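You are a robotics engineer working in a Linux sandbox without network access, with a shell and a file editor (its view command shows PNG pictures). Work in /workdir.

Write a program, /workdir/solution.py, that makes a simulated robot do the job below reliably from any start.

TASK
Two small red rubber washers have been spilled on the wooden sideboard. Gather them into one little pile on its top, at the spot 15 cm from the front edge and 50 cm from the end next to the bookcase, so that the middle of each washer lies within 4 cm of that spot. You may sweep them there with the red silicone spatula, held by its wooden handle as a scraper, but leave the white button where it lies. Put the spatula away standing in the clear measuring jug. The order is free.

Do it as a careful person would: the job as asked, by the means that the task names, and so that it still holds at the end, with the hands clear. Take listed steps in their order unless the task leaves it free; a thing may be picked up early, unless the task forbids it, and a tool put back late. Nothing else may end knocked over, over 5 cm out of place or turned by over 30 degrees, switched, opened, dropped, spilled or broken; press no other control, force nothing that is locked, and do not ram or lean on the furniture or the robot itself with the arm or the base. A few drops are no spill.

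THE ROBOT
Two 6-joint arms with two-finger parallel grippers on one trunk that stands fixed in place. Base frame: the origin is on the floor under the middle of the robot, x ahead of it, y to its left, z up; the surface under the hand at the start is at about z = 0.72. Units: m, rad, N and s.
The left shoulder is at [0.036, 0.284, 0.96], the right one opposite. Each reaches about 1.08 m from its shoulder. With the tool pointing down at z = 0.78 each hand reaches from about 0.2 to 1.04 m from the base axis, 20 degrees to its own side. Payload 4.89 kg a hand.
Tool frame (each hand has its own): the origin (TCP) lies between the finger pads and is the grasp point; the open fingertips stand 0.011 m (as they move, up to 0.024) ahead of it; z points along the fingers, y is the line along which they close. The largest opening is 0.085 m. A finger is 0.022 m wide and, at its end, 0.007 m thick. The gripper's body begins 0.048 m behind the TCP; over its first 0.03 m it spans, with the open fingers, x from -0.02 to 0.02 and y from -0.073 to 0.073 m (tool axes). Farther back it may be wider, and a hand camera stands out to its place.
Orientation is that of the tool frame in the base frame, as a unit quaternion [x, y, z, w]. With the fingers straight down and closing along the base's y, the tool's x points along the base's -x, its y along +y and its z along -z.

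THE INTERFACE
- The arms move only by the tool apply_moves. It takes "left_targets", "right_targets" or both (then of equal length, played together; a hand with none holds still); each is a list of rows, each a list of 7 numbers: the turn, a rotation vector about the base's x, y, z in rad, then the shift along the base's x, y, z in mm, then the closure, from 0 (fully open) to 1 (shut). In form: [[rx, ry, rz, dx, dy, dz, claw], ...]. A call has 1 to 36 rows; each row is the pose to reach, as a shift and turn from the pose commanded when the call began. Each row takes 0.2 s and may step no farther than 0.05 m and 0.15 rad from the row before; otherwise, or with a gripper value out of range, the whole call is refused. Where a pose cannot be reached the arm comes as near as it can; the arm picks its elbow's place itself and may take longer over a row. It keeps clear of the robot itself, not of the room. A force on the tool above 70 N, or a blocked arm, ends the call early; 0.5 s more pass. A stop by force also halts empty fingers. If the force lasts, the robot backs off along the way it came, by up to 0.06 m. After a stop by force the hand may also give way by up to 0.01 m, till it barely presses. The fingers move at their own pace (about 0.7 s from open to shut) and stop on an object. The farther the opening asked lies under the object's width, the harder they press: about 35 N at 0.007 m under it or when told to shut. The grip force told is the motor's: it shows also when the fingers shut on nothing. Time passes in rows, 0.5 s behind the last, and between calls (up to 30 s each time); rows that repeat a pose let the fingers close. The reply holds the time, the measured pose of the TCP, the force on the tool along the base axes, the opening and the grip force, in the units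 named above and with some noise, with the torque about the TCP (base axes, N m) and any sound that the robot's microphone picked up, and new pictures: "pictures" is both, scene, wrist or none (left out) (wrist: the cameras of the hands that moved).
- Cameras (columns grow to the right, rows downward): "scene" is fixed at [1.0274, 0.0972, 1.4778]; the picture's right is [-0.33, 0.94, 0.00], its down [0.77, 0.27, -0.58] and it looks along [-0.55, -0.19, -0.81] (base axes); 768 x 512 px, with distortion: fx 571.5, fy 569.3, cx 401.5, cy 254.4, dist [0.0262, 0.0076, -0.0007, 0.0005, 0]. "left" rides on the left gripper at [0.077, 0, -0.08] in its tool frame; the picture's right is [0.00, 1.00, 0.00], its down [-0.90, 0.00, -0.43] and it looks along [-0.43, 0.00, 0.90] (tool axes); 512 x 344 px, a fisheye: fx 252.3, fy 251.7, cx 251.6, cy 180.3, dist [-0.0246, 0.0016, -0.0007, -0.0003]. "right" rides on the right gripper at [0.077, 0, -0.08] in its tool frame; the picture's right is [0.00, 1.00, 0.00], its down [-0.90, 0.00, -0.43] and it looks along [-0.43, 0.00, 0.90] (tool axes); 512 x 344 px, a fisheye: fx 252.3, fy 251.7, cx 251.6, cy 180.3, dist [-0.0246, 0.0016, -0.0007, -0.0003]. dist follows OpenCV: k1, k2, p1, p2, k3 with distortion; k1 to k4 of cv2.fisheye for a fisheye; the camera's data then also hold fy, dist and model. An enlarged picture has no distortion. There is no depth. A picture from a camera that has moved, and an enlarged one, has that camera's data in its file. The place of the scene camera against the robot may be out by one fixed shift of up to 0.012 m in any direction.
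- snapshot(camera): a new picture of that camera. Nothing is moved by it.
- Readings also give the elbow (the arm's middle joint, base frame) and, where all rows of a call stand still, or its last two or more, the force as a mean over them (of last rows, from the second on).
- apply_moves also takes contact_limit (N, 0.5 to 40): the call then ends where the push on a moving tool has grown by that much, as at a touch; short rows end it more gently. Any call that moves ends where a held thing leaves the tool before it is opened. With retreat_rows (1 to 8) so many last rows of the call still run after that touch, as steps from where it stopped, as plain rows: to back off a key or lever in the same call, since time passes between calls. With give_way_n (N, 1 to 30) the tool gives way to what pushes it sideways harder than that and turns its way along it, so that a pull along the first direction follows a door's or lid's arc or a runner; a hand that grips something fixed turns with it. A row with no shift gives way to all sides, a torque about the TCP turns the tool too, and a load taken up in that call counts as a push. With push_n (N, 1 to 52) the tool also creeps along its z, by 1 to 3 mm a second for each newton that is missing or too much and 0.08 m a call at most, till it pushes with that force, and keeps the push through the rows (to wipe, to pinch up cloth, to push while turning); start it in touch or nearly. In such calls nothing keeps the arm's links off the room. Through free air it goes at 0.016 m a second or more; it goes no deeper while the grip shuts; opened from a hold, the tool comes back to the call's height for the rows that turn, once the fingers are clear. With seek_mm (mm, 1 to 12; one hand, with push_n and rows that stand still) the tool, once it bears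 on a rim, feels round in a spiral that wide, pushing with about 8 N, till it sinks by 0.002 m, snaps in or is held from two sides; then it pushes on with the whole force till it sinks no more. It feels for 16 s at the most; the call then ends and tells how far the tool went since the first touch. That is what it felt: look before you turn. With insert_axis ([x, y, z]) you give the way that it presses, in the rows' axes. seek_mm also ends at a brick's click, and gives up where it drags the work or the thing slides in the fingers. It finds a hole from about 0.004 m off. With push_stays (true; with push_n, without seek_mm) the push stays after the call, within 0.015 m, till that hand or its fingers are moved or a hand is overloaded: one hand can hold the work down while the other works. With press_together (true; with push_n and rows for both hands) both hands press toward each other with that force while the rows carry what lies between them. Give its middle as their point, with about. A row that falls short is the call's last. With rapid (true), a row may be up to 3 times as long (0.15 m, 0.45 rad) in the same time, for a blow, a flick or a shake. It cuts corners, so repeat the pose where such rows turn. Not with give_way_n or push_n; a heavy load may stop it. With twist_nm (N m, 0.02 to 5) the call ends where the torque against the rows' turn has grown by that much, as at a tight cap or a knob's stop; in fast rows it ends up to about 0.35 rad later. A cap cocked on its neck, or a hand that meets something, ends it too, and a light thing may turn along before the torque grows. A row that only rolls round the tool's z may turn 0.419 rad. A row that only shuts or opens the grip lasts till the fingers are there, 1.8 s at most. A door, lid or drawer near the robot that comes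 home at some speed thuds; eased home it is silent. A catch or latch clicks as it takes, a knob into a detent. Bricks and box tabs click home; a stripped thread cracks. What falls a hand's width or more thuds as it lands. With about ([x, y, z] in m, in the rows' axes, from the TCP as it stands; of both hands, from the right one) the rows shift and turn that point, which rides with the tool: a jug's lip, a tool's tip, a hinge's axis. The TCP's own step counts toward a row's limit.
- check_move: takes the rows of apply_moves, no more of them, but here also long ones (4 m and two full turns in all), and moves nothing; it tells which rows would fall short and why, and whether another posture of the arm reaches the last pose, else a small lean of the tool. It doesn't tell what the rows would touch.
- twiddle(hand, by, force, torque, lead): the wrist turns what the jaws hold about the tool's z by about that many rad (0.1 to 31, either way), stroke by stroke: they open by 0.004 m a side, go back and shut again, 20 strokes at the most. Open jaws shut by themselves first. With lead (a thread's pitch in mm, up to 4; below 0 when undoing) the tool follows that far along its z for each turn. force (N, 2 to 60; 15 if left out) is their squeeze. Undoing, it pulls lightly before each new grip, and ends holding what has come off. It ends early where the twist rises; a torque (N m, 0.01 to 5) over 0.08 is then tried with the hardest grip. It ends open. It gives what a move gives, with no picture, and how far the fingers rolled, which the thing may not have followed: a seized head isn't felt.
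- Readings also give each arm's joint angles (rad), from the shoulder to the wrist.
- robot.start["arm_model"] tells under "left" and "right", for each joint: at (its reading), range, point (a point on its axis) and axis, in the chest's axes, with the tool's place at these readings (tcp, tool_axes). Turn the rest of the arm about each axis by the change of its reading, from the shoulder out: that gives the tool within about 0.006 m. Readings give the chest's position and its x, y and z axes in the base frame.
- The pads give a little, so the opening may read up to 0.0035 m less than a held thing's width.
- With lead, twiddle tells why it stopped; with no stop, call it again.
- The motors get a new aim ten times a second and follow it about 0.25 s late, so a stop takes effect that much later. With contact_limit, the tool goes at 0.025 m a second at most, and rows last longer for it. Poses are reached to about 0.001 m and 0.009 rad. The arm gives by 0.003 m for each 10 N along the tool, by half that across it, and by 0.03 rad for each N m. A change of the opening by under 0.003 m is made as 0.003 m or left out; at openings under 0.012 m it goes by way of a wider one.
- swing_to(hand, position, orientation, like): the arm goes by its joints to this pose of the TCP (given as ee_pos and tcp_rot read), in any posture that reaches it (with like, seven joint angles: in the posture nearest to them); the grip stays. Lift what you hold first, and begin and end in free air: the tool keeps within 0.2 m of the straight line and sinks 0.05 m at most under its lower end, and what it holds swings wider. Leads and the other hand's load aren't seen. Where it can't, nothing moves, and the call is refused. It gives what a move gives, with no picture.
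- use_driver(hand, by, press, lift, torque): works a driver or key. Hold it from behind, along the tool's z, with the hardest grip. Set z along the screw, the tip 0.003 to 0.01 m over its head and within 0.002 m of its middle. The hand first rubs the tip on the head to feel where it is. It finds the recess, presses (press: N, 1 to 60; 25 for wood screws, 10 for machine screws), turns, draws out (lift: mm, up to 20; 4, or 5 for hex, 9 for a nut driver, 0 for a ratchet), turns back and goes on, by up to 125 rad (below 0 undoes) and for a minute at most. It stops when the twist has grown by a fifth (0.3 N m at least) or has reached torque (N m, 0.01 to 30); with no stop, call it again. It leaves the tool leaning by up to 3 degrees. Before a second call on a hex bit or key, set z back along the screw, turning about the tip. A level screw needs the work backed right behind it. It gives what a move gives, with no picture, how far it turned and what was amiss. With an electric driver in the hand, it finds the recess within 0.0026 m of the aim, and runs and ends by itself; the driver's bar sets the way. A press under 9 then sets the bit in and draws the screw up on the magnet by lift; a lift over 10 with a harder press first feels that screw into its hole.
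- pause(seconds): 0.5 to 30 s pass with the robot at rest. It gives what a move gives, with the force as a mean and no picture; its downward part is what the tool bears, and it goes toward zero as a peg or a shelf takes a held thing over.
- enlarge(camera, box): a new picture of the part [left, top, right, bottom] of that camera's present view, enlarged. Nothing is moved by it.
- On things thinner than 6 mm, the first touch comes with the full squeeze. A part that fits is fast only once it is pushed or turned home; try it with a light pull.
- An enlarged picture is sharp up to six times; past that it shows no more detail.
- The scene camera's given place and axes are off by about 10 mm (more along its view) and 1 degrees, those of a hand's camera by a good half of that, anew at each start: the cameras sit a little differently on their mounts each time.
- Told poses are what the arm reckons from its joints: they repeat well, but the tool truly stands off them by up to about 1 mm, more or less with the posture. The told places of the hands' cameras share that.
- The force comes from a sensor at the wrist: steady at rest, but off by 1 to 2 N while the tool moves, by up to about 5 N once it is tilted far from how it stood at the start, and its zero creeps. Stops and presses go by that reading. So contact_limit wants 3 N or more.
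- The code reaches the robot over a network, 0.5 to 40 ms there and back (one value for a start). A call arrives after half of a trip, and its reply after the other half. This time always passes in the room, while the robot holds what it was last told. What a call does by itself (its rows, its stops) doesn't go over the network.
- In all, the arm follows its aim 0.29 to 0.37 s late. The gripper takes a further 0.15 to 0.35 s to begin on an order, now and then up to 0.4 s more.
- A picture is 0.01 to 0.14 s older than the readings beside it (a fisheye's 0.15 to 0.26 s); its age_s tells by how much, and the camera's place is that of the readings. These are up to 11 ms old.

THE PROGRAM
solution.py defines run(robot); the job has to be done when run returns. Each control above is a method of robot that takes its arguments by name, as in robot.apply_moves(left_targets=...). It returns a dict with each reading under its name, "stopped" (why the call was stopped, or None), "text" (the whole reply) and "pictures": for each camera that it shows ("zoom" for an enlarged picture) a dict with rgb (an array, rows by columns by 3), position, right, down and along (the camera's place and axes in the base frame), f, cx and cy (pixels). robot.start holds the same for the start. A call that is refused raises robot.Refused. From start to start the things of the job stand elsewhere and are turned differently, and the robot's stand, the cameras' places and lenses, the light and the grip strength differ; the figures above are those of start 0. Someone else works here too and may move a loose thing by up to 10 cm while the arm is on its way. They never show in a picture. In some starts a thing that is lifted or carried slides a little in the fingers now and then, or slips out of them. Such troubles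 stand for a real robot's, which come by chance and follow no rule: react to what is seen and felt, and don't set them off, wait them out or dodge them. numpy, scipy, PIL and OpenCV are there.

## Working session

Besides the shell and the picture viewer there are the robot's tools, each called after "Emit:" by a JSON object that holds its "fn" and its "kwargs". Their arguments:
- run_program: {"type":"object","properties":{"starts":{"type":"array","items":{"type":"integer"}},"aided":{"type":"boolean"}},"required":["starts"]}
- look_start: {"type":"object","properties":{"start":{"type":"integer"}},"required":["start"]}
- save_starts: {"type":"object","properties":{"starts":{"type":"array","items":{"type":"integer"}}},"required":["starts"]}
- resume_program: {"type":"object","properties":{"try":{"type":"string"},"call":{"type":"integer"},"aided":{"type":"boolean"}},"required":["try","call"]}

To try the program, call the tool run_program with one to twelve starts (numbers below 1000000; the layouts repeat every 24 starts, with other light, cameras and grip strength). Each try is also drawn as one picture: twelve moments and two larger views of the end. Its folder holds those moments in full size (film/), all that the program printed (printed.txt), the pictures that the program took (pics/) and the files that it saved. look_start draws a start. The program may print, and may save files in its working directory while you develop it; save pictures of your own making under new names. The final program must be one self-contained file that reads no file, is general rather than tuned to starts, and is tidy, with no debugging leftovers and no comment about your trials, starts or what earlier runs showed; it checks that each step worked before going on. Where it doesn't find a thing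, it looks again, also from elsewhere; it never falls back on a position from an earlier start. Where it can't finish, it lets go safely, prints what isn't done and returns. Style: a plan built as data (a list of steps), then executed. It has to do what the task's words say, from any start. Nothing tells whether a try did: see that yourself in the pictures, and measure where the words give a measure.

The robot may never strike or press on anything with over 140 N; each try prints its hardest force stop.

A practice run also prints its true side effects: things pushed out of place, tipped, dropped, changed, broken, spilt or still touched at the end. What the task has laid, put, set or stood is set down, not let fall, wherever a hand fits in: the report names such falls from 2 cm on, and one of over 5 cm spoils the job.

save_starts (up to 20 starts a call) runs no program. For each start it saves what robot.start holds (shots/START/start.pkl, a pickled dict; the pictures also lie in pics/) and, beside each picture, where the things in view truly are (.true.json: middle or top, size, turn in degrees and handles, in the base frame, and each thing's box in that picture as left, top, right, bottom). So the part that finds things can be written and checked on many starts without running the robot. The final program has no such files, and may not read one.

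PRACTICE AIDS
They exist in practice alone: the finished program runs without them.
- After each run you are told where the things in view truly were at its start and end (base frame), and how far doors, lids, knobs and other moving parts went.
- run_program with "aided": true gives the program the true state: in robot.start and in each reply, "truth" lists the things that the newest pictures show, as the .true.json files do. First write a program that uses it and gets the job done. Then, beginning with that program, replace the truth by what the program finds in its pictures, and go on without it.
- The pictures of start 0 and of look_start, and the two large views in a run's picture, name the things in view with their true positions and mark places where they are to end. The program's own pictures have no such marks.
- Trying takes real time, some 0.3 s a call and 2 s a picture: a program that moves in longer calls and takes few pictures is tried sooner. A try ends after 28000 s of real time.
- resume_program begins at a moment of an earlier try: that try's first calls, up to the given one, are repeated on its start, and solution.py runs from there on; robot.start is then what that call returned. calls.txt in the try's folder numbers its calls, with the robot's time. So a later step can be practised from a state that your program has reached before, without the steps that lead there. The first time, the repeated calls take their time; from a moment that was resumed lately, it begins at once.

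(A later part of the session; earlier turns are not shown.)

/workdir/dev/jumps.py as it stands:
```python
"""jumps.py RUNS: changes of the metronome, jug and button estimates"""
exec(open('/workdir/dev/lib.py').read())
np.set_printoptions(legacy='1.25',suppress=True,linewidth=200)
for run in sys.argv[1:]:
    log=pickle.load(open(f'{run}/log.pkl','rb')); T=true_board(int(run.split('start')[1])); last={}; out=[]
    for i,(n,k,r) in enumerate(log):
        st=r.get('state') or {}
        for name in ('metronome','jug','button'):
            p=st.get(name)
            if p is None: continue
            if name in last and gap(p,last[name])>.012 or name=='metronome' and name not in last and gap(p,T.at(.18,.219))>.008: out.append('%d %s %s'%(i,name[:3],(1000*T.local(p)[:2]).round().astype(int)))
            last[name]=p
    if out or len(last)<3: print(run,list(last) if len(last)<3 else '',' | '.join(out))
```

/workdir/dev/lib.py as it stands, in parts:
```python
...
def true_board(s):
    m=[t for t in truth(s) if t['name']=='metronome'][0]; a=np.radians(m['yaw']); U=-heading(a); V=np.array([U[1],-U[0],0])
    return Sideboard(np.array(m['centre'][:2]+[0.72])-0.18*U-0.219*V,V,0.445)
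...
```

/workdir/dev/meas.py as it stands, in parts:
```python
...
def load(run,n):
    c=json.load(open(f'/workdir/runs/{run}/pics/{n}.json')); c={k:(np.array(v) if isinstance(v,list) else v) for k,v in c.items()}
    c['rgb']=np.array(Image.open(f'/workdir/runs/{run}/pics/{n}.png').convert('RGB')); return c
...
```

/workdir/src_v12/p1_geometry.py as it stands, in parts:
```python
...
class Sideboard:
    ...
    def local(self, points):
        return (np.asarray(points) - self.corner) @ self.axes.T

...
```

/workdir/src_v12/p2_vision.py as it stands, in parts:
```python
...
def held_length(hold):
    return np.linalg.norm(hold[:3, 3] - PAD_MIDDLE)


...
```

Emit:
{"fn": "run_program", "kwargs": {"starts": [180,181,182,183,184,185,186,187,188,189,190,191]}}

```text
start 180: the program ran to its end; ended at 219 s after 131 calls; force stops 0; side effects: none; picture: runs/037_start180/film.png
truly, at the start (base frame, m): tap washer middle [0.621, -0.168, 0.722], turned -54.0 degrees; teak sideboard top top [0.971, 0.019, 0.72], turned -135.0 degrees; tap washer middle [0.786, -0.009, 0.722], turned 31.0 degrees; silicone spatula middle [0.799, 0.102, 0.726], turned -130.0 degrees; metronome rod middle [0.486, -0.373, 0.855], turned to 0.0 degrees (shut -32.0, open 32.0); metronome catch middle [0.481, -0.368, 0.782], slid to 0.0 (shut 0.0, open 0.04); metronome middle [0.53, -0.417, 0.825], turned -135.0 degrees; metronome key middle [0.476, -0.471, 0.75], turned to 0.0 degrees (shut 0.0, open 360.0); coat button middle [0.699, -0.362, 0.722], turned 45.0 degrees
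truly, at the end (base frame, m): tap washer middle [0.704, -0.155, 0.722], turned -71.0 degrees; teak sideboard top top [0.971, 0.019, 0.72], turned -135.0 degrees; tap washer middle [0.707, -0.125, 0.722], turned 23.0 degrees; silicone spatula middle [0.897, -0.114, 0.844], turned 14.0 degrees; book middle [0.338, -0.687, 1.216], turned -135.0 degrees
truly, parts that move: metronome rod turns from -32 (shut) to 32 (open) degrees: 0 at the start, 0 to 0 on the way, 0 at the end; metronome catch slides from 0 (shut) to 40 (open) mm: 0 at the start, 0 to 0 on the way, 0 at the end; metronome key turns from 0 (shut) to 360 (open) degrees: 0 at the start, 0 to 0 on the way, 0 at the end; record player tone arm turns from 0 (shut) to 44 (open) degrees: 0 at the start, 0 to 0 on the way, 0 at the end; right teak sideboard door turns from 0 (shut) to 108 (open) degrees: 0 at the start, 0 to 0 on the way, 0 at the end; top teak sideboard drawer slides from 0 (shut) to 338 (open) mm: 0 at the start, 0 to 0 on the way, 0 at the end; middle teak sideboard drawer slides from 0 (shut) to 338 (open) mm: 0 at the start, 0 to 0 on the way, 0 at the end
Done: the washers lie at the spot
Done: the spatula stands in the jug
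Done: the hands are clear

start 181: the program ran to its end; ended at 579 s after 205 calls; force stops 0; side effects: none; picture: runs/037_start181/film.png
truly, at the start (base frame, m): tap washer middle [0.353, -0.402, 0.722], turned 130.0 degrees; teak sideboard top top [0.971, 0.019, 0.72], turned -135.0 degrees; tap washer middle [0.628, -0.13, 0.722], turned 93.0 degrees; silicone spatula middle [0.732, -0.073, 0.726], turned -45.0 degrees; water jug top [0.938, 0.104, 0.724], turned -115.0 degrees; metronome rod middle [0.486, -0.373, 0.855], turned to 0.0 degrees (shut -32.0, open 32.0); metronome middle [0.53, -0.417, 0.825], turned -135.0 degrees; metronome catch middle [0.481, -0.368, 0.782], slid to 0.0 (shut 0.0, open 0.04); coat button middle [0.665, -0.395, 0.722], turned 45.0 degrees; measuring jug middle [0.931, 0.091, 0.792], turned -115.0 degrees
truly, at the end (base frame, m): tap washer middle [0.448, -0.326, 0.722], turned 99.0 degrees; teak sideboard top top [0.971, 0.019, 0.72], turned -135.0 degrees; tap washer middle [0.713, -0.132, 0.722], turned 118.0 degrees; silicone spatula middle [0.901, 0.089, 0.843], turned 22.0 degrees; book middle [0.338, -0.687, 1.216], turned -135.0 degrees
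truly, parts that move: metronome rod turns from -32 (shut) to 32 (open) degrees: 0 at the start, 0 to 0 on the way, 0 at the end; metronome catch slides from 0 (shut) to 40 (open) mm: 0 at the start, 0 to 0 on the way, 0 at the end; record player tone arm turns from 0 (shut) to 44 (open) degrees: 0 at the start, 0 to 0 on the way, 0 at the end; top teak sideboard drawer slides from 0 (shut) to 338 (open) mm: 0 at the start, 0 to 0 on the way, 0 at the end; metronome key turns from 0 (shut) to 360 (open) degrees: 0 at the start, 0 to 0 on the way, 0 at the end; right teak sideboard door turns from 0 (shut) to 108 (open) degrees: 0 at the start, 0 to 0 on the way, 0 at the end; middle teak sideboard drawer slides from 0 (shut) to 338 (open) mm: 0 at the start, 0 to 0 on the way, 0 at the end
to the spot.
Trying to sweep the washers together at the spot: the strokes get nowhere, so the spatula is taken anew.
Trying to sweep the washers together at the spot: no way was found to sweep a washer to the spot.
Trying to sweep the washers together at the spot: no way was found to sweep a washer to the spot.
Trying to sweep the washers together at the spot: no way was found to sweep a washer to the spot.
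Trying to sweep the washers together at the spot: no way was found to sweep a washer to the spot.
Trying to sweep the washers together at the spot: the strokes get nowhere, so the spatula is taken anew.
Trying to sweep the washers together at the spot: no way was found to sweep a washer to the spot.
Trying to sweep the washers together at the spot: no way was found to sweep a washer to the spot.
Trying to sweep the washers together at the spot: no way was found to sweep a washer to the spot.
Trying to sweep the washers together at the spot: no way was found to sweep a washer to the spot.
Trying to sweep the washers together at the spot: the strokes get nowhere, so the spatula is taken anew.
Trying to sweep the washers together at the spot: no way was found to sweep a washer to the spot.
Trying to sweep the washers together at the spot: no way was found to sweep a washer to the spot.
Trying to sweep the washers together at the spot: no way was found to sweep a washer to the spot.
Trying to sweep the washers together at the spot: no way was found to sweep a washer to the spot.
Trying to sweep the washers together at the spot: the strokes get nowhere, so the spatula is taken anew.
Trying to sweep the washers together at the spot: no way was found to sweep a washer to the spot.
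Trying to sweep the washers together at the spot: no way was found to sweep a washer to the spot.
Trying to sweep the washers together at the spot: no way was found to sweep a washer to the spot.
Trying to sweep the washers together at the spot: no way was found to sweep a washer to the spot.
Trying to sweep the washers together at the spot: the strokes get nowhere, so the spatula is taken anew.
Trying to sweep the washers together at the spot: no way was found to sweep a washer to the spot.
Trying to sweep the washers together at the spot: no way was found to sweep a washer to the spot.
Trying to sweep the washers together at the spot: no way was found to sweep a washer to the spot.
Not done: the washers lie at the spot
Done: the spatula stands in the jug
Done: the hands are clear

start 182: the program ran to its end; ended at 259 s after 163 calls; force stops 0; side effects: none; picture: runs/037_start182/film.png
truly, at the start (base frame, m): tap washer middle [0.503, -0.272, 0.722], turned -38.0 degrees; teak sideboard top top [0.971, 0.019, 0.72], turned -135.0 degrees; tap washer middle [0.786, -0.013, 0.722], turned 21.0 degrees; silicone spatula middle [0.912, 0.007, 0.726], turned 135.0 degrees; water jug top [0.919, 0.186, 0.724], turned 52.0 degrees; metronome rod middle [0.486, -0.373, 0.855], turned to 0.0 degrees (shut -32.0, open 32.0); metronome middle [0.53, -0.417, 0.825], turned -135.0 degrees; metronome catch middle [0.481, -0.368, 0.782], slid to 0.0 (shut 0.0, open 0.04); coat button middle [0.771, -0.29, 0.722], turned 45.0 degrees; measuring jug middle [0.928, 0.197, 0.792], turned 52.0 degrees; top teak sideboard drawer middle [0.551, -0.306, 0.597], slid to 0.0 (shut 0.0, open 0.338)
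truly, at the end (base frame, m): tap washer middle [0.699, -0.142, 0.722], turned -29.0 degrees; teak sideboard top top [0.971, 0.019, 0.72], turned -135.0 degrees; tap washer middle [0.73, -0.13, 0.722], turned 50.0 degrees; silicone spatula middle [0.881, 0.166, 0.843], turned 31.0 degrees; book middle [0.338, -0.687, 1.216], turned -135.0 degrees
truly, parts that move: metronome rod turns from -32 (shut) to 32 (open) degrees: 0 at the start, 0 to 0 on the way, 0 at the end; metronome catch slides from 0 (shut) to 40 (open) mm: 0 at the start, 0 to 0 on the way, 0 at the end; top teak sideboard drawer slides from 0 (shut) to 338 (open) mm: 0 at the start, 0 to 0 on the way, 0 at the end; record player tone arm turns from 0 (shut) to 44 (open) degrees: 0 at the start, 0 to 0 on the way, 0 at the end; right teak sideboard door turns from 0 (shut) to 108 (open) degrees: 0 at the start, 0 to 0 on the way, 0 at the end; metronome key turns from 0 (shut) to 360 (open) degrees: 0 at the start, 0 to 0 on the way, 0 at the end
Done: the washers lie at the spot
Done: the spatula stands in the jug
Done: the hands are clear

start 183: the program ran to its end; ended at 336 s after 206 calls; force stops 0; side effects: none; picture: runs/037_start183/film.png
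truly, at the start (base frame, m): tap washer middle [0.558, -0.193, 0.722], turned -141.0 degrees; tap washer middle [0.809, 0.058, 0.722], turned 106.0 degrees; silicone spatula middle [0.739, -0.08, 0.726], turned -44.0 degrees; water jug top [0.988, -0.005, 0.724], turned -66.0 degrees; metronome rod middle [0.451, -0.409, 0.855], turned to 0.0 degrees (shut -32.0, open 32.0); metronome catch middle [0.445, -0.403, 0.782], slid to 0.0 (shut 0.0, open 0.04); metronome middle [0.495, -0.453, 0.825], turned -135.0 degrees; coat button middle [0.688, -0.373, 0.722], turned 45.0 degrees; metronome key middle [0.441, -0.506, 0.75], turned to 0.0 degrees (shut 0.0, open 360.0); top teak sideboard drawer middle [0.516, -0.341, 0.597], slid to 0.0 (shut 0.0, open 0.338)
truly, at the end (base frame, m): tap washer middle [0.655, -0.186, 0.722], turned -147.0 degrees; teak sideboard top top [0.936, -0.016, 0.72], turned -135.0 degrees; tap washer middle [0.676, -0.161, 0.722], turned 108.0 degrees; silicone spatula middle [0.945, 0.004, 0.847], turned -10.0 degrees
truly, parts that move: metronome rod turns from -32 (shut) to 32 (open) degrees: 0 at the start, 0 to 0 on the way, 0 at the end; metronome catch slides from 0 (shut) to 40 (open) mm: 0 at the start, 0 to 0 on the way, 0 at the end; metronome key turns from 0 (shut) to 360 (open) degrees: 0 at the start, 0 to 0 on the way, 0 at the end; top teak sideboard drawer slides from 0 (shut) to 338 (open) mm: 0 at the start, 0 to 0 on the way, 0 at the end; record player tone arm turns from 0 (shut) to 44 (open) degrees: 0 at the start, 0 to 0 on the way, 0 at the end; right teak sideboard door turns from 0 (shut) to 108 (open) degrees: 0 at the start, 0 to 0 on the way, 0 at the end
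Trying to take the spatula by its handle: the spatula slipped out of the fingers.
Trying to sweep the washers together at the spot: the spatula slipped out of the fingers.
Done: the washers lie at the spot
Done: the spatula stands in the jug
Done: the hands are clear

start 184: the program ran to its end; ended at 190 s after 113 calls; force stops 0; side effects: none; picture: runs/037_start184/film.png
truly, at the start (base frame, m): tap washer middle [0.554, -0.24, 0.722], turned -114.0 degrees; teak sideboard top top [0.936, -0.016, 0.72], turned -135.0 degrees; tap washer middle [0.62, -0.145, 0.722], turned 108.0 degrees; silicone spatula middle [0.76, -0.145, 0.726], turned 135.0 degrees; water jug top [0.828, -0.04, 0.724], turned -28.0 degrees; metronome rod middle [0.451, -0.409, 0.855], turned to 0.0 degrees (shut -32.0, open 32.0); metronome catch middle [0.445, -0.403, 0.782], slid to 0.0 (shut 0.0, open 0.04); metronome middle [0.495, -0.453, 0.825], turned -135.0 degrees; metronome key middle [0.441, -0.506, 0.75], turned to 0.0 degrees (shut 0.0, open 360.0); coat button middle [0.619, -0.442, 0.722], turned 45.0 degrees; top teak sideboard drawer middle [0.516, -0.341, 0.597], slid to 0.0 (shut 0.0, open 0.338); measuring jug middle [0.841, -0.047, 0.792], turned -28.0 degrees
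truly, at the end (base frame, m): tap washer middle [0.673, -0.191, 0.722], turned -92.0 degrees; teak sideboard top top [0.936, -0.016, 0.72], turned -135.0 degrees; tap washer middle [0.682, -0.169, 0.722], turned 105.0 degrees; silicone spatula middle [0.787, -0.064, 0.852], turned 26.0 degrees
truly, parts that move: metronome rod turns from -32 (shut) to 32 (open) degrees: 0 at the start, 0 to 0 on the way, 0 at the end; metronome catch slides from 0 (shut) to 40 (open) mm: 0 at the start, 0 to 0 on the way, 0 at the end; metronome key turns from 0 (shut) to 360 (open) degrees: 0 at the start, 0 to 0 on the way, 0 at the end; top teak sideboard drawer slides from 0 (shut) to 338 (open) mm: 0 at the start, 0 to 0 on the way, 0 at the end; record player tone arm turns from 0 (shut) to 44 (open) degrees: 0 at the start, 0 to 0 on the way, 0 at the end; right teak sideboard door turns from 0 (shut) to 108 (open) degrees: 0 at the start, 0 to 0 on the way, 0 at the end; middle teak sideboard drawer slides from 0 (shut) to 338 (open) mm: 0 at the start, 0 to 0 on the way, 0 at the end
Done: the washers lie at the spot
Done: the spatula stands in the jug
Done: the hands are clear

start 185: the program ran to its end; ended at 227 s after 130 calls; force stops 0; side effects: none; picture: runs/037_start185/film.png
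truly, at the start (base frame, m): tap washer middle [0.533, -0.233, 0.722], turned -46.0 degrees; teak sideboard top top [0.971, 0.019, 0.72], turned -135.0 degrees; tap washer middle [0.701, -0.054, 0.722], turned 162.0 degrees; silicone spatula middle [0.769, -0.014, 0.726], turned 132.0 degrees; water jug top [1.009, 0.058, 0.724], turned -152.0 degrees; metronome rod middle [0.486, -0.373, 0.855], turned to 0.0 degrees (shut -32.0, open 32.0); metronome middle [0.53, -0.417, 0.825], turned -135.0 degrees; coat button middle [0.704, -0.357, 0.722], turned 45.0 degrees; metronome catch middle [0.481, -0.368, 0.782], slid to 0.0 (shut 0.0, open 0.04); top teak sideboard drawer middle [0.551, -0.306, 0.597], slid to 0.0 (shut 0.0, open 0.338)
truly, at the end (base frame, m): tap washer middle [0.693, -0.15, 0.722], turned -45.0 degrees; teak sideboard top top [0.971, 0.019, 0.72], turned -135.0 degrees; tap washer middle [0.721, -0.131, 0.722], turned 168.0 degrees; silicone spatula middle [0.969, 0.054, 0.843], turned 8.0 degrees; book middle [0.338, -0.687, 1.216], turned -135.0 degrees
truly, parts that move: metronome rod turns from -32 (shut) to 32 (open) degrees: 0 at the start, 0 to 0 on the way, 0 at the end; metronome catch slides from 0 (shut) to 40 (open) mm: 0 at the start, 0 to 0 on the way, 0 at the end; top teak sideboard drawer slides from 0 (shut) to 338 (open) mm: 0 at the start, 0 to 0 on the way, 0 at the end; record player tone arm turns from 0 (shut) to 44 (open) degrees: 0 at the start, 0 to 0 on the way, 0 at the end; right teak sideboard door turns from 0 (shut) to 108 (open) degrees: 0 at the start, 0 to 0 on the way, 0 at the end; metronome key turns from 0 (shut) to 360 (open) degrees: 0 at the start, 0 to 0 on the way, 0 at the end
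Done: the washers lie at the spot
Done: the spatula stands in the jug
Done: the hands are clear

start 186: the program ran to its end; ended at 289 s after 172 calls; force stops 0; side effects: none; picture: runs/037_start186/film.png
truly, at the start (base frame, m): tap washer middle [0.568, -0.188, 0.722], turned 7.0 degrees; teak sideboard top top [1.006, 0.054, 0.72], turned -135.0 degrees; tap washer middle [0.778, 0.035, 0.722], turned 139.0 degrees; silicone spatula middle [0.935, -0.012, 0.726], turned -147.0 degrees; water jug top [1.062, 0.242, 0.724], turned 144.0 degrees; metronome rod middle [0.522, -0.338, 0.855], turned to 0.0 degrees (shut -32.0, open 32.0); metronome middle [0.566, -0.382, 0.825], turned -135.0 degrees; metronome catch middle [0.516, -0.332, 0.782], slid to 0.0 (shut 0.0, open 0.04); coat button middle [0.831, -0.23, 0.722], turned 45.0 degrees; top teak sideboard drawer middle [0.587, -0.271, 0.597], slid to 0.0 (shut 0.0, open 0.338)
truly, at the end (base frame, m): tap washer middle [0.735, -0.111, 0.722], turned 24.0 degrees; teak sideboard top top [1.006, 0.054, 0.72], turned -135.0 degrees; tap washer middle [0.76, -0.092, 0.722], turned 131.0 degrees; silicone spatula middle [1.023, 0.229, 0.845], turned 19.0 degrees; water jug top [1.062, 0.242, 0.724], turned 144.0 degrees; book middle [0.374, -0.651, 1.216], turned -135.0 degrees; book middle [0.364, -0.675, 1.215], turned -135.0 degrees; book middle [0.346, -0.685, 1.219], turned -135.0 degrees
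truly, parts that move: metronome rod turns from -32 (shut) to 32 (open) degrees: 0 at the start, 0 to 0 on the way, 0 at the end; metronome catch slides from 0 (shut) to 40 (open) mm: 0 at the start, 0 to 0 on the way, 0 at the end; top teak sideboard drawer slides from 0 (shut) to 338 (open) mm: 0 at the start, 0 to 0 on the way, 0 at the end; record player tone arm turns from 0 (shut) to 44 (open) degrees: 0 at the start, 0 to 0 on the way, 0 at the end; metronome key turns from 0 (shut) to 360 (open) degrees: 0 at the start, 0 to 0 on the way, 0 at the end; right teak sideboard door turns from 0 (shut) to 108 (open) degrees: 0 at the start, 0 to 0 on the way, 0 at the end; middle teak sideboard drawer slides from 0 (shut) to 338 (open) mm: 0 at the start, 0 to 0 on the way, 0 at the end
Done: the washers lie at the spot
Done: the spatula stands in the jug
Done: the hands are clear

start 187: the program ran to its end; ended at 248 s after 151 calls; force stops 0; side effects: none; picture: runs/037_start187/film.png
truly, at the start (base frame, m): tap washer middle [0.522, -0.236, 0.722], turned -63.0 degrees; teak sideboard top top [1.006, 0.054, 0.72], turned -135.0 degrees; tap washer middle [0.765, 0.004, 0.722], turned 67.0 degrees; silicone spatula middle [0.94, 0.139, 0.726], turned -56.0 degrees; water jug top [1.066, 0.242, 0.724], turned -16.0 degrees; metronome rod middle [0.522, -0.338, 0.855], turned to 0.0 degrees (shut -32.0, open 32.0); metronome catch middle [0.516, -0.332, 0.782], slid to 0.0 (shut 0.0, open 0.04); metronome middle [0.566, -0.382, 0.825], turned -135.0 degrees; metronome key middle [0.512, -0.436, 0.75], turned to 0.0 degrees (shut 0.0, open 360.0); coat button middle [0.826, -0.235, 0.722], turned 45.0 degrees; top teak sideboard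 drawer middle [0.587, -0.271, 0.597], slid to 0.0 (shut 0.0, open 0.338)
truly, at the end (base frame, m): tap washer middle [0.724, -0.119, 0.722], turned -76.0 degrees; teak sideboard top top [1.006, 0.054, 0.72], turned -135.0 degrees; tap washer middle [0.757, -0.102, 0.722], turned 85.0 degrees; silicone spatula middle [1.028, 0.229, 0.843], turned 19.0 degrees; water jug top [1.066, 0.242, 0.724], turned -16.0 degrees; book middle [0.374, -0.651, 1.216], turned -135.0 degrees; book middle [0.364, -0.675, 1.215], turned -135.0 degrees; book middle [0.346, -0.685, 1.219], turned -135.0 degrees
truly, parts that move: metronome rod turns from -32 (shut) to 32 (open) degrees: 0 at the start, 0 to 0 on the way, 0 at the end; metronome catch slides from 0 (shut) to 40 (open) mm: 0 at the start, 0 to 0 on the way, 0 at the end; metronome key turns from 0 (shut) to 360 (open) degrees: 0 at the start, 0 to 0 on the way, 0 at the end; top teak sideboard drawer slides from 0 (shut) to 338 (open) mm: 0 at the start, 0 to 0 on the way, 0 at the end; record player tone arm turns from 0 (shut) to 44 (open) degrees: 0 at the start, 0 to 0 on the way, 0 at the end; right teak sideboard door turns from 0 (shut) to 108 (open) degrees: 0 at the start, 0 to 0 on the way, 0 at the end
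Done: the washers lie at the spot
Done: the spatula stands in the jug
Done: the hands are clear

start 188: the program ran to its end; ended at 246 s after 138 calls; force stops 0; side effects: none; picture: runs/037_start188/film.png
truly, at the start (base frame, m): tap washer middle [0.505, -0.274, 0.722], turned -40.0 degrees; teak sideboard top top [0.971, 0.019, 0.72], turned -135.0 degrees; tap washer middle [0.683, -0.085, 0.722], turned -67.0 degrees; silicone spatula middle [0.782, -0.201, 0.726], turned -131.0 degrees; water jug top [1.049, 0.21, 0.724], turned 154.0 degrees; metronome rod middle [0.486, -0.373, 0.855], turned to 0.0 degrees (shut -32.0, open 32.0); metronome middle [0.53, -0.417, 0.825], turned -135.0 degrees; metronome catch middle [0.481, -0.368, 0.782], slid to 0.0 (shut 0.0, open 0.04); coat button middle [0.651, -0.41, 0.722], turned 45.0 degrees; top teak sideboard drawer middle [0.551, -0.306, 0.597], slid to 0.0 (shut 0.0, open 0.338)
truly, at the end (base frame, m): tap washer middle [0.694, -0.134, 0.722], turned -41.0 degrees; teak sideboard top top [0.971, 0.019, 0.72], turned -135.0 degrees; tap washer middle [0.721, -0.134, 0.722], turned -55.0 degrees; silicone spatula middle [1.01, 0.198, 0.844], turned 19.0 degrees; book middle [0.338, -0.687, 1.216], turned -135.0 degrees
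truly, parts that move: metronome rod turns from -32 (shut) to 32 (open) degrees: 0 at the start, 0 to 0 on the way, 0 at the end; metronome catch slides from 0 (shut) to 40 (open) mm: 0 at the start, 0 to 0 on the way, 0 at the end; top teak sideboard drawer slides from 0 (shut) to 338 (open) mm: 0 at the start, 0 to 0 on the way, 0 at the end; record player tone arm turns from 0 (shut) to 44 (open) degrees: 0 at the start, 0 to 0 on the way, 0 at the end; metronome key turns from 0 (shut) to 360 (open) degrees: 0 at the start, 0 to 0 on the way, 0 at the end; middle teak sideboard drawer slides from 0 (shut) to 338 (open) mm: 0 at the start, 0 to 0 on the way, 0 at the end; record player platter turns from 0 (shut) to 360 (open) degrees: 0 at the start, 0 to 0 on the way, 0 at the end
Done: the washers lie at the spot
Done: the spatula stands in the jug
Done: the hands are clear

start 189: the program ran to its end; ended at 340 s after 195 calls; force stops 0; side effects: none; picture: runs/037_start189/film.png
truly, at the start (base frame, m): tap washer middle [0.536, 0.202, 0.722], turned 153.0 degrees; teak sideboard top top [0.673, 0.7, 0.72], turned -90.0 degrees; tap washer middle [0.554, 0.301, 0.722], turned 145.0 degrees; silicone spatula middle [0.536, 0.579, 0.726], turned -139.0 degrees; water jug top [0.796, 0.743, 0.724], turned -64.0 degrees; metronome rod middle [0.608, 0.08, 0.855], turned to 0.0 degrees (shut -32.0, open 32.0); metronome catch middle [0.6, 0.08, 0.782], slid to 0.0 (shut 0.0, open 0.04); metronome middle [0.67, 0.08, 0.825], turned -90.0 degrees; metronome key middle [0.67, 0.004, 0.75], turned to 0.0 degrees (shut 0.0, open 360.0); coat button middle [0.75, 0.209, 0.722], turned 90.0 degrees; top teak sideboard drawer middle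 [0.606, 0.173, 0.597], slid to 0.0 (shut 0.0, open 0.338); measuring jug middle [0.802, 0.73, 0.792], turned -64.0 degrees
truly, at the end (base frame, m): tap washer middle [0.601, 0.383, 0.722], turned 128.0 degrees; teak sideboard top top [0.673, 0.7, 0.72], turned -90.0 degrees; tap washer middle [0.606, 0.406, 0.722], turned 109.0 degrees; silicone spatula middle [0.79, 0.702, 0.844], turned 83.0 degrees; water jug top [0.796, 0.742, 0.724], turned -64.0 degrees; book middle [0.725, -0.246, 1.216], turned -90.0 degrees; book middle [0.729, -0.29, 1.219], turned -90.0 degrees; book middle [0.735, -0.269, 1.215], turned -90.0 degrees; book middle [0.732, -0.218, 1.221], turned -90.0 degrees; book middle [0.729, -0.346, 1.208], turned -90.0 degrees; book middle [0.734, -0.314, 1.21], turned -90.0 degrees; book middle [0.728, -0.38, 1.218], turned -90.0 degrees; book middle [0.731, -0.406, 1.21], turned -90.0 degrees; book middle [0.728, -0.43, 1.212], turned -90.0 degrees; book middle [0.729, -0.453, 1.215], turned -90.0 degrees; book middle [0.727, -0.536, 1.215], turned -90.0 degrees
truly, parts that move: metronome rod turns from -32 (shut) to 32 (open) degrees: 0 at the start, 0 to 0 on the way, 0 at the end; metronome catch slides from 0 (shut) to 40 (open) mm: 0 at the start, 0 to 0 on the way, 0 at the end; metronome key turns from 0 (shut) to 360 (open) degrees: 0 at the start, 0 to 0 on the way, 0 at the end; top teak sideboard drawer slides from 0 (shut) to 338 (open) mm: 0 at the start, 0 to 0 on the way, 0 at the end; right teak sideboard door turns from 0 (shut) to 108 (open) degrees: 0 at the start, 0 to 0 on the way, 0 at the end; record player tone arm turns from 0 (shut) to 44 (open) degrees: 0 at the start, 0 to 0 on the way, 0 at the end
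Trying to sweep the washers together at the spot: the spatula slipped out of the fingers.
Trying to sweep the washers together at the spot: the spatula slipped out of the fingers.
Done: the washers lie at the spot
Done: the spatula stands in the jug
Done: the hands are clear

start 190: the program ran to its end; ended at 328 s after 214 calls; force stops 0; side effects: bowl scraper is still touched; picture: runs/037_start190/film.png
truly, at the start (base frame, m): tap washer middle [0.347, -0.456, 0.722], turned 109.0 degrees; teak sideboard top top [0.971, 0.019, 0.72], turned -135.0 degrees; tap washer middle [0.626, -0.15, 0.722], turned -26.0 degrees; silicone spatula middle [0.851, -0.178, 0.726], turned 81.0 degrees; metronome rod middle [0.486, -0.373, 0.855], turned to 0.0 degrees (shut -32.0, open 32.0); metronome catch middle [0.481, -0.368, 0.782], slid to 0.0 (shut 0.0, open 0.04); metronome middle [0.53, -0.417, 0.825], turned -135.0 degrees; metronome key middle [0.476, -0.471, 0.75], turned to 0.0 degrees (shut 0.0, open 360.0); coat button middle [0.691, -0.369, 0.722], turned 45.0 degrees; top teak sideboard drawer middle [0.551, -0.306, 0.597], slid to 0.0 (shut 0.0, open 0.338); measuring jug middle [1.017, 0.031, 0.792], turned -118.0 degrees
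truly, at the end (base frame, m): tap washer middle [0.693, -0.153, 0.722], turned 115.0 degrees; teak sideboard top top [0.971, 0.019, 0.72], turned -135.0 degrees; tap washer middle [0.71, -0.137, 0.722], turned -45.0 degrees; silicone spatula middle [0.795, 0.056, 0.963], turned 33.0 degrees; measuring jug middle [1.017, 0.031, 0.792], turned -118.0 degrees; book middle [0.338, -0.687, 1.216], turned -135.0 degrees
truly, parts that move: metronome rod turns from -32 (shut) to 32 (open) degrees: 0 at the start, 0 to 0 on the way, 0 at the end; metronome catch slides from 0 (shut) to 40 (open) mm: 0 at the start, 0 to 0 on the way, 0 at the end; metronome key turns from 0 (shut) to 360 (open) degrees: 0 at the start, 0 to 0 on the way, 0 at the end; top teak sideboard drawer slides from 0 (shut) to 338 (open) mm: 0 at the start, 0 to 0 on the way, 0 at the end; record player tone arm turns from 0 (shut) to 44 (open) degrees: 0 at the start, 0 to 0 on the way, 0 at the end; right teak sideboard door turns from 0 (shut) to 108 (open) degrees: 0 at the start, 0 to 0 on the way, 0 at the end
Trying to stand the spatula in the jug: no way was found into the jug.
Trying to stand the spatula in the jug: no way was found into the jug.
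Trying to stand the spatula in the jug: no way was found into the jug.
Trying to stand the spatula in the jug: no way was found into the jug.
Trying to stand the spatula in the jug: no way was found into the jug.
Trying to stand the spatula in the jug: no way was found into the jug.
Trying to stand the spatula in the jug: no way was found into the jug.
Trying to stand the spatula in the jug: no way was found into the jug.
Trying to let go of the spatula: there is no free way for the left arm.
Trying to let go of the spatula: there is no free way for the left arm.
Trying to let go of the spatula: there is no free way for the left arm.
Done: the washers lie at the spot
Not done: the spatula stands in the jug
Not done: the hands are clear

start 191: the program ran to its end; ended at 285 s after 168 calls; force stops 0; side effects: none; picture: runs/037_start191/film.png
truly, at the start (base frame, m): tap washer middle [0.549, -0.229, 0.722], turned 45.0 degrees; teak sideboard top top [1.042, 0.09, 0.72], turned -135.0 degrees; tap washer middle [0.762, -0.016, 0.722], turned 45.0 degrees; silicone spatula middle [0.714, -0.093, 0.726], turned 130.0 degrees; water jug top [0.934, 0.153, 0.724], turned 34.0 degrees; metronome rod middle [0.557, -0.303, 0.855], turned to 0.0 degrees (shut -32.0, open 32.0); metronome middle [0.601, -0.347, 0.825], turned -135.0 degrees; metronome catch middle [0.551, -0.297, 0.782], slid to 0.0 (shut 0.0, open 0.04); metronome key middle [0.547, -0.401, 0.75], turned to 0.0 degrees (shut 0.0, open 360.0); coat button middle [0.747, -0.313, 0.722], turned 45.0 degrees; measuring jug middle [0.946, 0.161, 0.792], turned 34.0 degrees; top teak sideboard drawer middle [0.622, -0.236, 0.597], slid to 0.0 (shut 0.0, open 0.338)
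truly, at the end (base frame, m): tap washer middle [0.772, -0.087, 0.722], turned 32.0 degrees; teak sideboard top top [1.042, 0.09, 0.72], turned -135.0 degrees; tap washer middle [0.793, -0.064, 0.722], turned 55.0 degrees; silicone spatula middle [0.901, 0.124, 0.841], turned 42.0 degrees; book middle [0.434, -0.602, 1.221], turned -135.0 degrees; book middle [0.409, -0.616, 1.216], turned -135.0 degrees; book middle [0.399, -0.639, 1.215], turned -135.0 degrees; book middle [0.381, -0.65, 1.219], turned -135.0 degrees; book middle [0.368, -0.67, 1.21], turned -135.0 degrees; book middle [0.341, -0.69, 1.208], turned -135.0 degrees
truly, parts that move: metronome rod turns from -32 (shut) to 32 (open) degrees: 0 at the start, 0 to 0 on the way, 0 at the end; metronome catch slides from 0 (shut) to 40 (open) mm: 0 at the start, 0 to 0 on the way, 0 at the end; metronome key turns from 0 (shut) to 360 (open) degrees: 0 at the start, 0 to 0 on the way, 0 at the end; top teak sideboard drawer slides from 0 (shut) to 338 (open) mm: 0 at the start, 0 to 0 on the way, 0 at the end; middle teak sideboard drawer slides from 0 (shut) to 338 (open) mm: 0 at the start, 0 to 0 on the way, 0 at the end
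Trying to measure the sideboard: the right arm did not get through: stopped in row 8 (right hand): the arm was blocked; the commanded pose is now the measured one.
Trying to measure the sideboard: the right arm did not get through: stopped in row 6 (right hand): the arm was blocked; the commanded pose is now the measured one.
Trying to take the spatula by its handle: the spatula slipped out of the fingers.
Trying to take the spatula by its handle: the spatula slipped out of the fingers.
Trying to take the spatula by its handle: the spatula slipped out of the fingers.
Done: the washers lie at the spot
Done: the spatula stands in the jug
Done: the hands are clear
```

```bash
cd /workdir; cat dev/show.py | head -30; head -12 runs/037_start181/printed.txt; python3 dev/jumps.py runs/037_*; head -20 runs/037_start191/calls.txt | cut -c1-200
```

```text
"""show.py RUN [from to]: one line per call"""
exec(open('/workdir/dev/lib.py').read())
np.set_printoptions(legacy='1.25',suppress=True,linewidth=200)
run=sys.argv[1]; log=pickle.load(open(f'/workdir/runs/{run}/log.pkl','rb')); T=true_board(int(run.split('start')[1])); d={}
a,b=(list(map(int,sys.argv[2:4]))+[0,999][len(sys.argv)-2:])[:2]
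for i,(n,k,r) in enumerate(log):
    d.update(r)
    if not a<=i<=b or i==0: continue
    st='>'.join(x[:9] for x in r['stack'] if x not in('<listcomp>','move'))
    if n=='snapshot':
        if k['camera']=='scene': continue
        sp=[t for t in r.get('truth') or [] if t['name']=='silicone spatula']; h=k['camera']; H=log[min(i+2,len(log)-1)][2]['state']['holds'][HANDS.index(h)]; s=''
        if sp and H is not None:
            c=carry(np.linalg.inv(tp(d,h)),np.array([sp[0]['centre']]))[0]; s='mid true %s est %s'%((1000*c).round(),(1000*(H[:3,3]-.133*H[:3,2])).round())
        print(i,st,h[0],s)
    else:
        h='left' if 'left_targets' in k else 'right'; P=tp(d,h); H=r['state']['holds'][HANDS.index(h)]
        print(i,st,h[0],'t%.0f'%d['clock'],(1000*T.local(P[:3,3])).round().astype(int),'' if H is None else 'tip%s'%(1000*T.local((P@H)[:3,3])).round().astype(int),'w%.0f'%(1000*d[h+'_grip_width']),'F%.0f'%np.linalg.norm(d[h+'_force']),(r['stopped'] or '')[:SL] if (SL:=int(sys.argv[4]) if len(sys.argv)>4 else 14) else '')
Trying to sweep the washers together at the spot: no way was found to sweep a washer to the spot.
Trying to sweep the washers together at the spot: no way was found to sweep a washer to the spot.
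Trying to sweep the washers together at the spot: no way was found to sweep a washer to the spot.
Trying to sweep the washers together at the spot: no way was found to sweep a washer to the spot.
Trying to sweep the washers together at the spot: the strokes get nowhere, so the spatula is taken anew.
Trying to sweep the washers together at the spot: no way was found to sweep a washer to the spot.
Trying to sweep the washers together at the spot: no way was found to sweep a washer to the spot.
Trying to sweep the washers together at the spot: no way was found to sweep a washer to the spot.
Trying to sweep the washers together at the spot: no way was found to sweep a washer to the spot.
Trying to sweep the washers together at the spot: the strokes get nowhere, so the spatula is taken anew.
Trying to sweep the washers together at the spot: no way was found to sweep a washer to the spot.
Trying to sweep the washers together at the spot: no way was found to sweep a washer to the spot.
1 3.0 s apply_moves
2 4.5 s apply_moves
3 7.2 s apply_moves
4 11.1 s apply_moves
5 11.1 s snapshot
6 11.1 s snapshot
7 11.2 s snapshot
8 16.2 s apply_moves
9 16.2 s snapshot
10 19.3 s apply_moves
11 19.3 s snapshot
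12 22.4 s apply_moves
13 22.4 s snapshot
14 25.5 s apply_moves
15 25.5 s snapshot
16 29.2 s apply_moves
17 29.2 s snapshot
18 37.5 s apply_moves
19 40.4 s apply_moves
20 40.4 s snapshot
```

View /workdir/runs/037_start190/film.png

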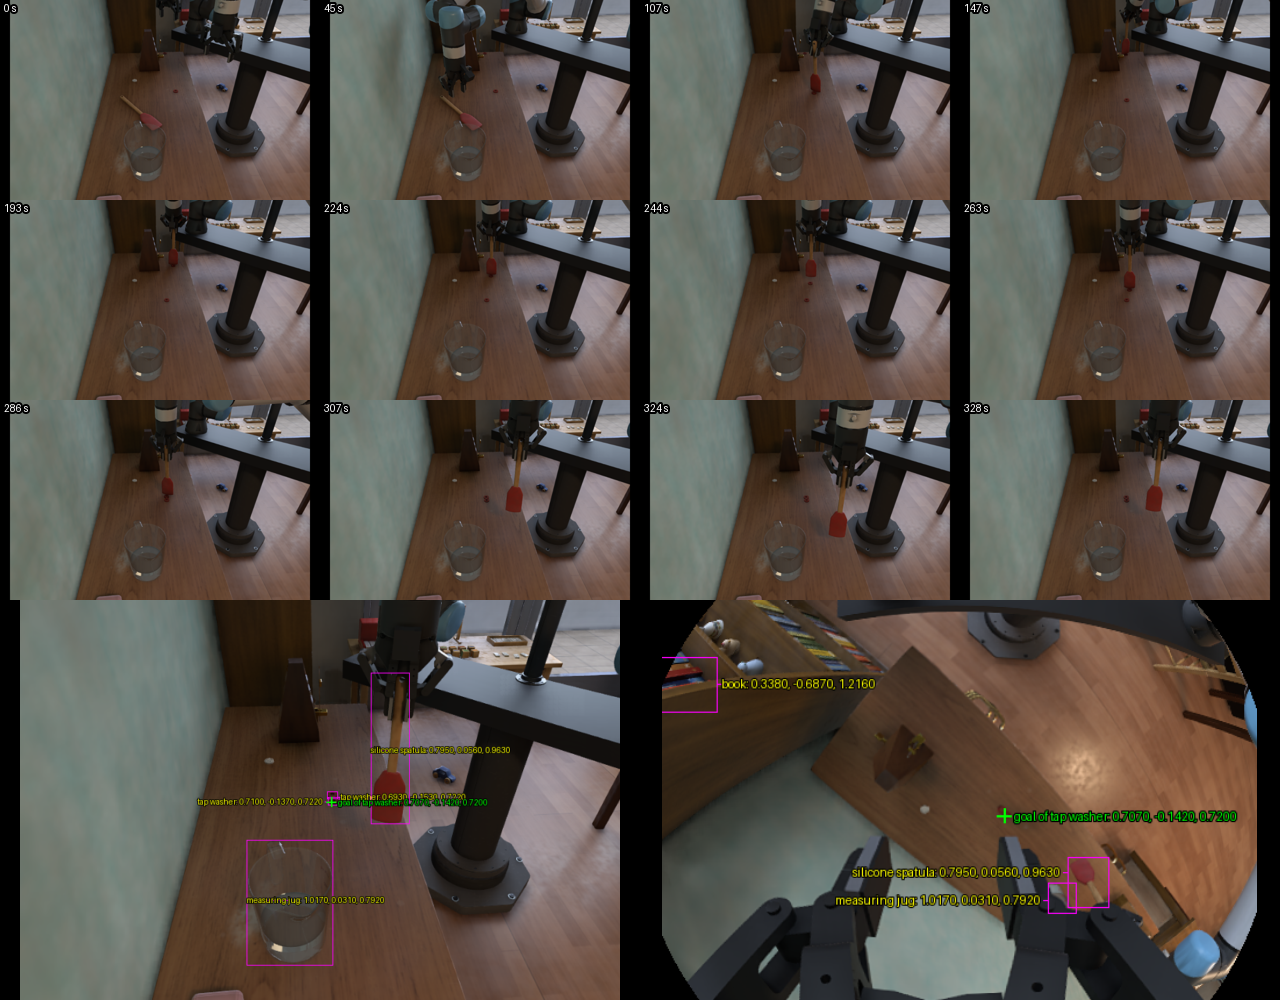

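```bash
cd /workdir && cat > /tmp/st.py <<'E'
exec(open('/workdir/dev/lib.py').read())
np.set_printoptions(legacy='1.25',suppress=True,linewidth=200)
run=sys.argv[1]; log=pickle.load(open(f'/workdir/runs/{run}/log.pkl','rb')); T=true_board(int(run.split('start')[1])); last=None
for i,(n,k,r) in enumerate(log):
    st=r.get('state')
    if not st or not int(sys.argv[2])<=i<=int(sys.argv[3]): continue
    H=st['holds'][0]; f=lambda p:None if p is None else tuple((1000*T.local(p)[:2]).round().astype(int))
    s='%s | jug %s %s | met %s | w %s'%('' if H is None else 'a%.0f r%.0f L%.0f y%.0f'%(np.degrees(np.arctan2(H[0,2],H[2,2])),np.degrees(np.arcsin(H[1,0])),1000*held_length(H),1000*H[1,3]),f(st['jug']),None if st['jug_handle'] is None else round(np.degrees(st['jug_handle'])),f(st['metronome']),[f(w) for w in st['washers'].values()])
    if s!=last: print(i,r['stack'][0][:6],s)
    last=s
E
python3 /tmp/st.py 037_start190 150 999; echo; python3 /tmp/st.py 037_start181 30 135 | tail -32; echo; python3 dev/show.py 037_start191 1 8 90
```

```text
150 sweep a11 r-0 L219 y0 | jug (860, 245) 243 | met (180, 222) | w [(512, 149), (366, 118)]
152 sweep a11 r-0 L219 y1 | jug (860, 245) 243 | met (180, 222) | w [(512, 149), (366, 118)]
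154 sweep a11 r-0 L219 y1 | jug (860, 245) 243 | met (180, 222) | w [(512, 149), (386, 122)]
156 sweep a9 r0 L219 y1 | jug (860, 245) 243 | met (180, 222) | w [(512, 149), (383, 120)]
157 sweep a9 r0 L219 y1 | jug (860, 245) 243 | met (180, 222) | w [(512, 149), (404, 124)]
159 sweep a9 r0 L219 y1 | jug (860, 245) 243 | met (180, 222) | w [(512, 149), (403, 125)]
160 sweep a9 r0 L219 y1 | jug (860, 245) 243 | met (180, 222) | w [(512, 149), (424, 129)]
162 sweep a6 r-0 L219 y0 | jug (860, 245) 243 | met (180, 222) | w [(504, 149), (413, 127)]
163 sweep a6 r-0 L219 y0 | jug (860, 245) 243 | met (180, 222) | w [(504, 149), (432, 130)]
165 sweep a3 r0 L219 y1 | jug (860, 245) 243 | met (180, 222) | w [(504, 149), (424, 128)]
168 sweep a4 r0 L219 y1 | jug (860, 245) 243 | met (180, 222) | w [(504, 149), (424, 129)]
171 sweep a4 r0 L219 y0 | jug (860, 245) 243 | met (180, 222) | w [(504, 149), (424, 128)]
172 sweep a4 r0 L218 y0 | jug (860, 245) 243 | met (180, 222) | w [(504, 149), (424, 128)]
173 sweep a4 r0 L218 y0 | jug (860, 245) 243 | met (180, 222) | w [(504, 149), (444, 134)]
175 sweep a2 r-0 L218 y1 | jug (860, 245) 243 | met (180, 222) | w [(504, 149), (438, 134)]
176 sweep a2 r-0 L218 y1 | jug (860, 245) 243 | met (180, 222) | w [(504, 149), (453, 139)]
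178 sweep a0 r-0 L218 y1 | jug (860, 245) 243 | met (180, 222) | w [(504, 149), (450, 138)]
179 sweep a0 r-0 L218 y1 | jug (860, 245) 243 | met (180, 222) | w [(504, 149), (467, 143)]
181 sweep a-0 r0 L218 y0 | jug (860, 245) 243 | met (180, 222) | w [(504, 149), (465, 143)]
182 sweep a-0 r0 L218 y0 | jug (860, 245) 243 | met (180, 222) | w [(504, 149), (485, 147)]
184 sweep a-3 r-0 L218 y0 | jug (860, 245) 243 | met (180, 222) | w [(504, 149), (477, 147)]
185 sweep a-3 r-0 L218 y0 | jug (860, 245) 243 | met (180, 222) | w [(504, 149), (485, 147)]
187 sweep a-3 r-0 L218 y0 | jug (860, 245) 243 | met (180, 222) | w [(506, 149), (482, 149)]
194 stand_ a-3 r1 L218 y0 | jug (857, 243) 243 | met (180, 222) | w [(506, 149), (482, 149)]
197 stand_ a-3 r1 L218 y-0 | jug (857, 244) 243 | met (180, 222) | w [(506, 149), (482, 149)]
200 stand_ a-3 r1 L218 y-0 | jug (857, 243) 243 | met (180, 222) | w [(506, 149), (482, 149)]
203 stand_ a-3 r1 L218 y0 | jug (858, 244) 243 | met (180, 222) | w [(507, 149), (483, 148)]
206 stand_ a-3 r1 L218 y-0 | jug (857, 243) 243 | met (180, 222) | w [(507, 149), (483, 148)]
209 stand_ a-3 r1 L218 y-0 | jug (857, 244) 243 | met (180, 222) | w [(507, 149), (483, 149)]
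212 stand_ a-3 r1 L218 y-0 | jug (857, 243) 243 | met (180, 222) | w [(507, 149), (483, 149)]

55 sweep a31 r-1 L224 y-0 | jug (837, 137) 246 | met (179, 221) | w [(497, 138), (66, 84)]
56 sweep a31 r-1 L224 y-0 | jug (837, 137) 246 | met (179, 221) | w [(509, 154), (66, 84)]
58 sweep a32 r-1 L224 y-0 | jug (837, 137) 246 | met (179, 221) | w [(509, 154), (66, 84)]
61 sweep a32 r-2 L224 y-1 | jug (837, 137) 246 | met (179, 221) | w [(510, 147), (65, 84)]
65 sweep a30 r-1 L224 y-0 | jug (837, 137) 246 | met (179, 221) | w [(510, 147), (64, 84)]
66 sweep a30 r-1 L224 y-1 | jug (837, 137) 246 | met (179, 221) | w [(510, 147), (64, 84)]
67 sweep a30 r-1 L224 y-1 | jug (837, 137) 246 | met (179, 221) | w [(510, 147), (85, 85)]
69 sweep a29 r0 L224 y-0 | jug (837, 137) 246 | met (179, 221) | w [(510, 147), (86, 88)]
70 sweep a29 r0 L224 y-0 | jug (837, 137) 246 | met (179, 221) | w [(510, 147), (107, 89)]
72 sweep a27 r0 L224 y-0 | jug (838, 137) 246 | met (179, 221) | w [(510, 147), (105, 89)]
73 sweep a27 r0 L224 y-0 | jug (838, 137) 246 | met (179, 221) | w [(510, 147), (126, 90)]
75 sweep a25 r0 L224 y-1 | jug (838, 137) 246 | met (179, 221) | w [(510, 147), (122, 90)]
76 sweep a25 r0 L224 y-1 | jug (838, 137) 246 | met (179, 221) | w [(510, 147), (144, 91)]
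78 sweep a25 r0 L224 y0 | jug (837, 137) 246 | met (179, 221) | w [(510, 147), (146, 94)]
79 sweep a25 r0 L224 y0 | jug (837, 137) 246 | met (179, 221) | w [(510, 147), (167, 94)]
81 sweep a24 r0 L224 y-0 | jug (838, 137) 246 | met (179, 221) | w [(510, 147), (168, 97)]
82 sweep a24 r0 L224 y-0 | jug (838, 137) 246 | met (179, 221) | w [(510, 147), (189, 97)]
84 sweep a22 r0 L224 y0 | jug (837, 137) 246 | met (179, 221) | w [(510, 147), (184, 97)]
87 recove a23 r0 L224 y0 | jug (837, 137) 246 | met (179, 221) | w [(510, 147), (185, 97)]
93 sweep  | jug (837, 137) 246 | met (179, 221) | w [(510, 147), (185, 97)]
98 take_s  | jug (836, 137) 246 | met (179, 221) | w [(510, 147), (186, 97)]
101 take_s  | jug (836, 137) 246 | met (179, 221) | w [(510, 146), (185, 97)]
104 take_s a27 r0 L222 y0 | jug (836, 137) 246 | met (179, 221) | w [(510, 146), (185, 97)]
107 sweep  | jug (836, 137) 246 | met (179, 221) | w [(510, 146), (185, 97)]
112 take_s  | jug (836, 137) 246 | met (179, 221) | w [(510, 146), (186, 97)]
115 take_s  | jug (836, 136) 246 | met (179, 221) | w [(510, 147), (185, 97)]
118 take_s a27 r0 L222 y0 | jug (836, 136) 246 | met (179, 221) | w [(510, 147), (185, 97)]
121 sweep  | jug (836, 136) 246 | met (179, 221) | w [(510, 147), (185, 97)]
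126 take_s  | jug (836, 137) 246 | met (179, 221) | w [(510, 146), (185, 97)]
129 take_s  | jug (836, 136) 246 | met (179, 221) | w [(510, 146), (186, 97)]
132 take_s a27 r0 L222 y0 | jug (836, 136) 246 | met (179, 221) | w [(510, 146), (186, 97)]
135 sweep  | jug (836, 136) 246 | met (179, 221) | w [(510, 146), (186, 97)]

1 survey r t3 [201 178 441]  w85 F1 stopped in row 8 (right hand): the arm was blocked; the commanded pose is now the measured
2 survey r t4 [182 156 477]  w85 F0 stopped in row 6 (right hand): the arm was blocked; the commanded pose is now the measured
3 survey r t7 [ 88  41 660]  w85 F0 
4 survey l t11 [ 492 -364  660]  w85 F1 
6 survey l 
7 survey r 
8 survey>go_to_out>travel l t16 [779  14 330]  w85 F0 
```

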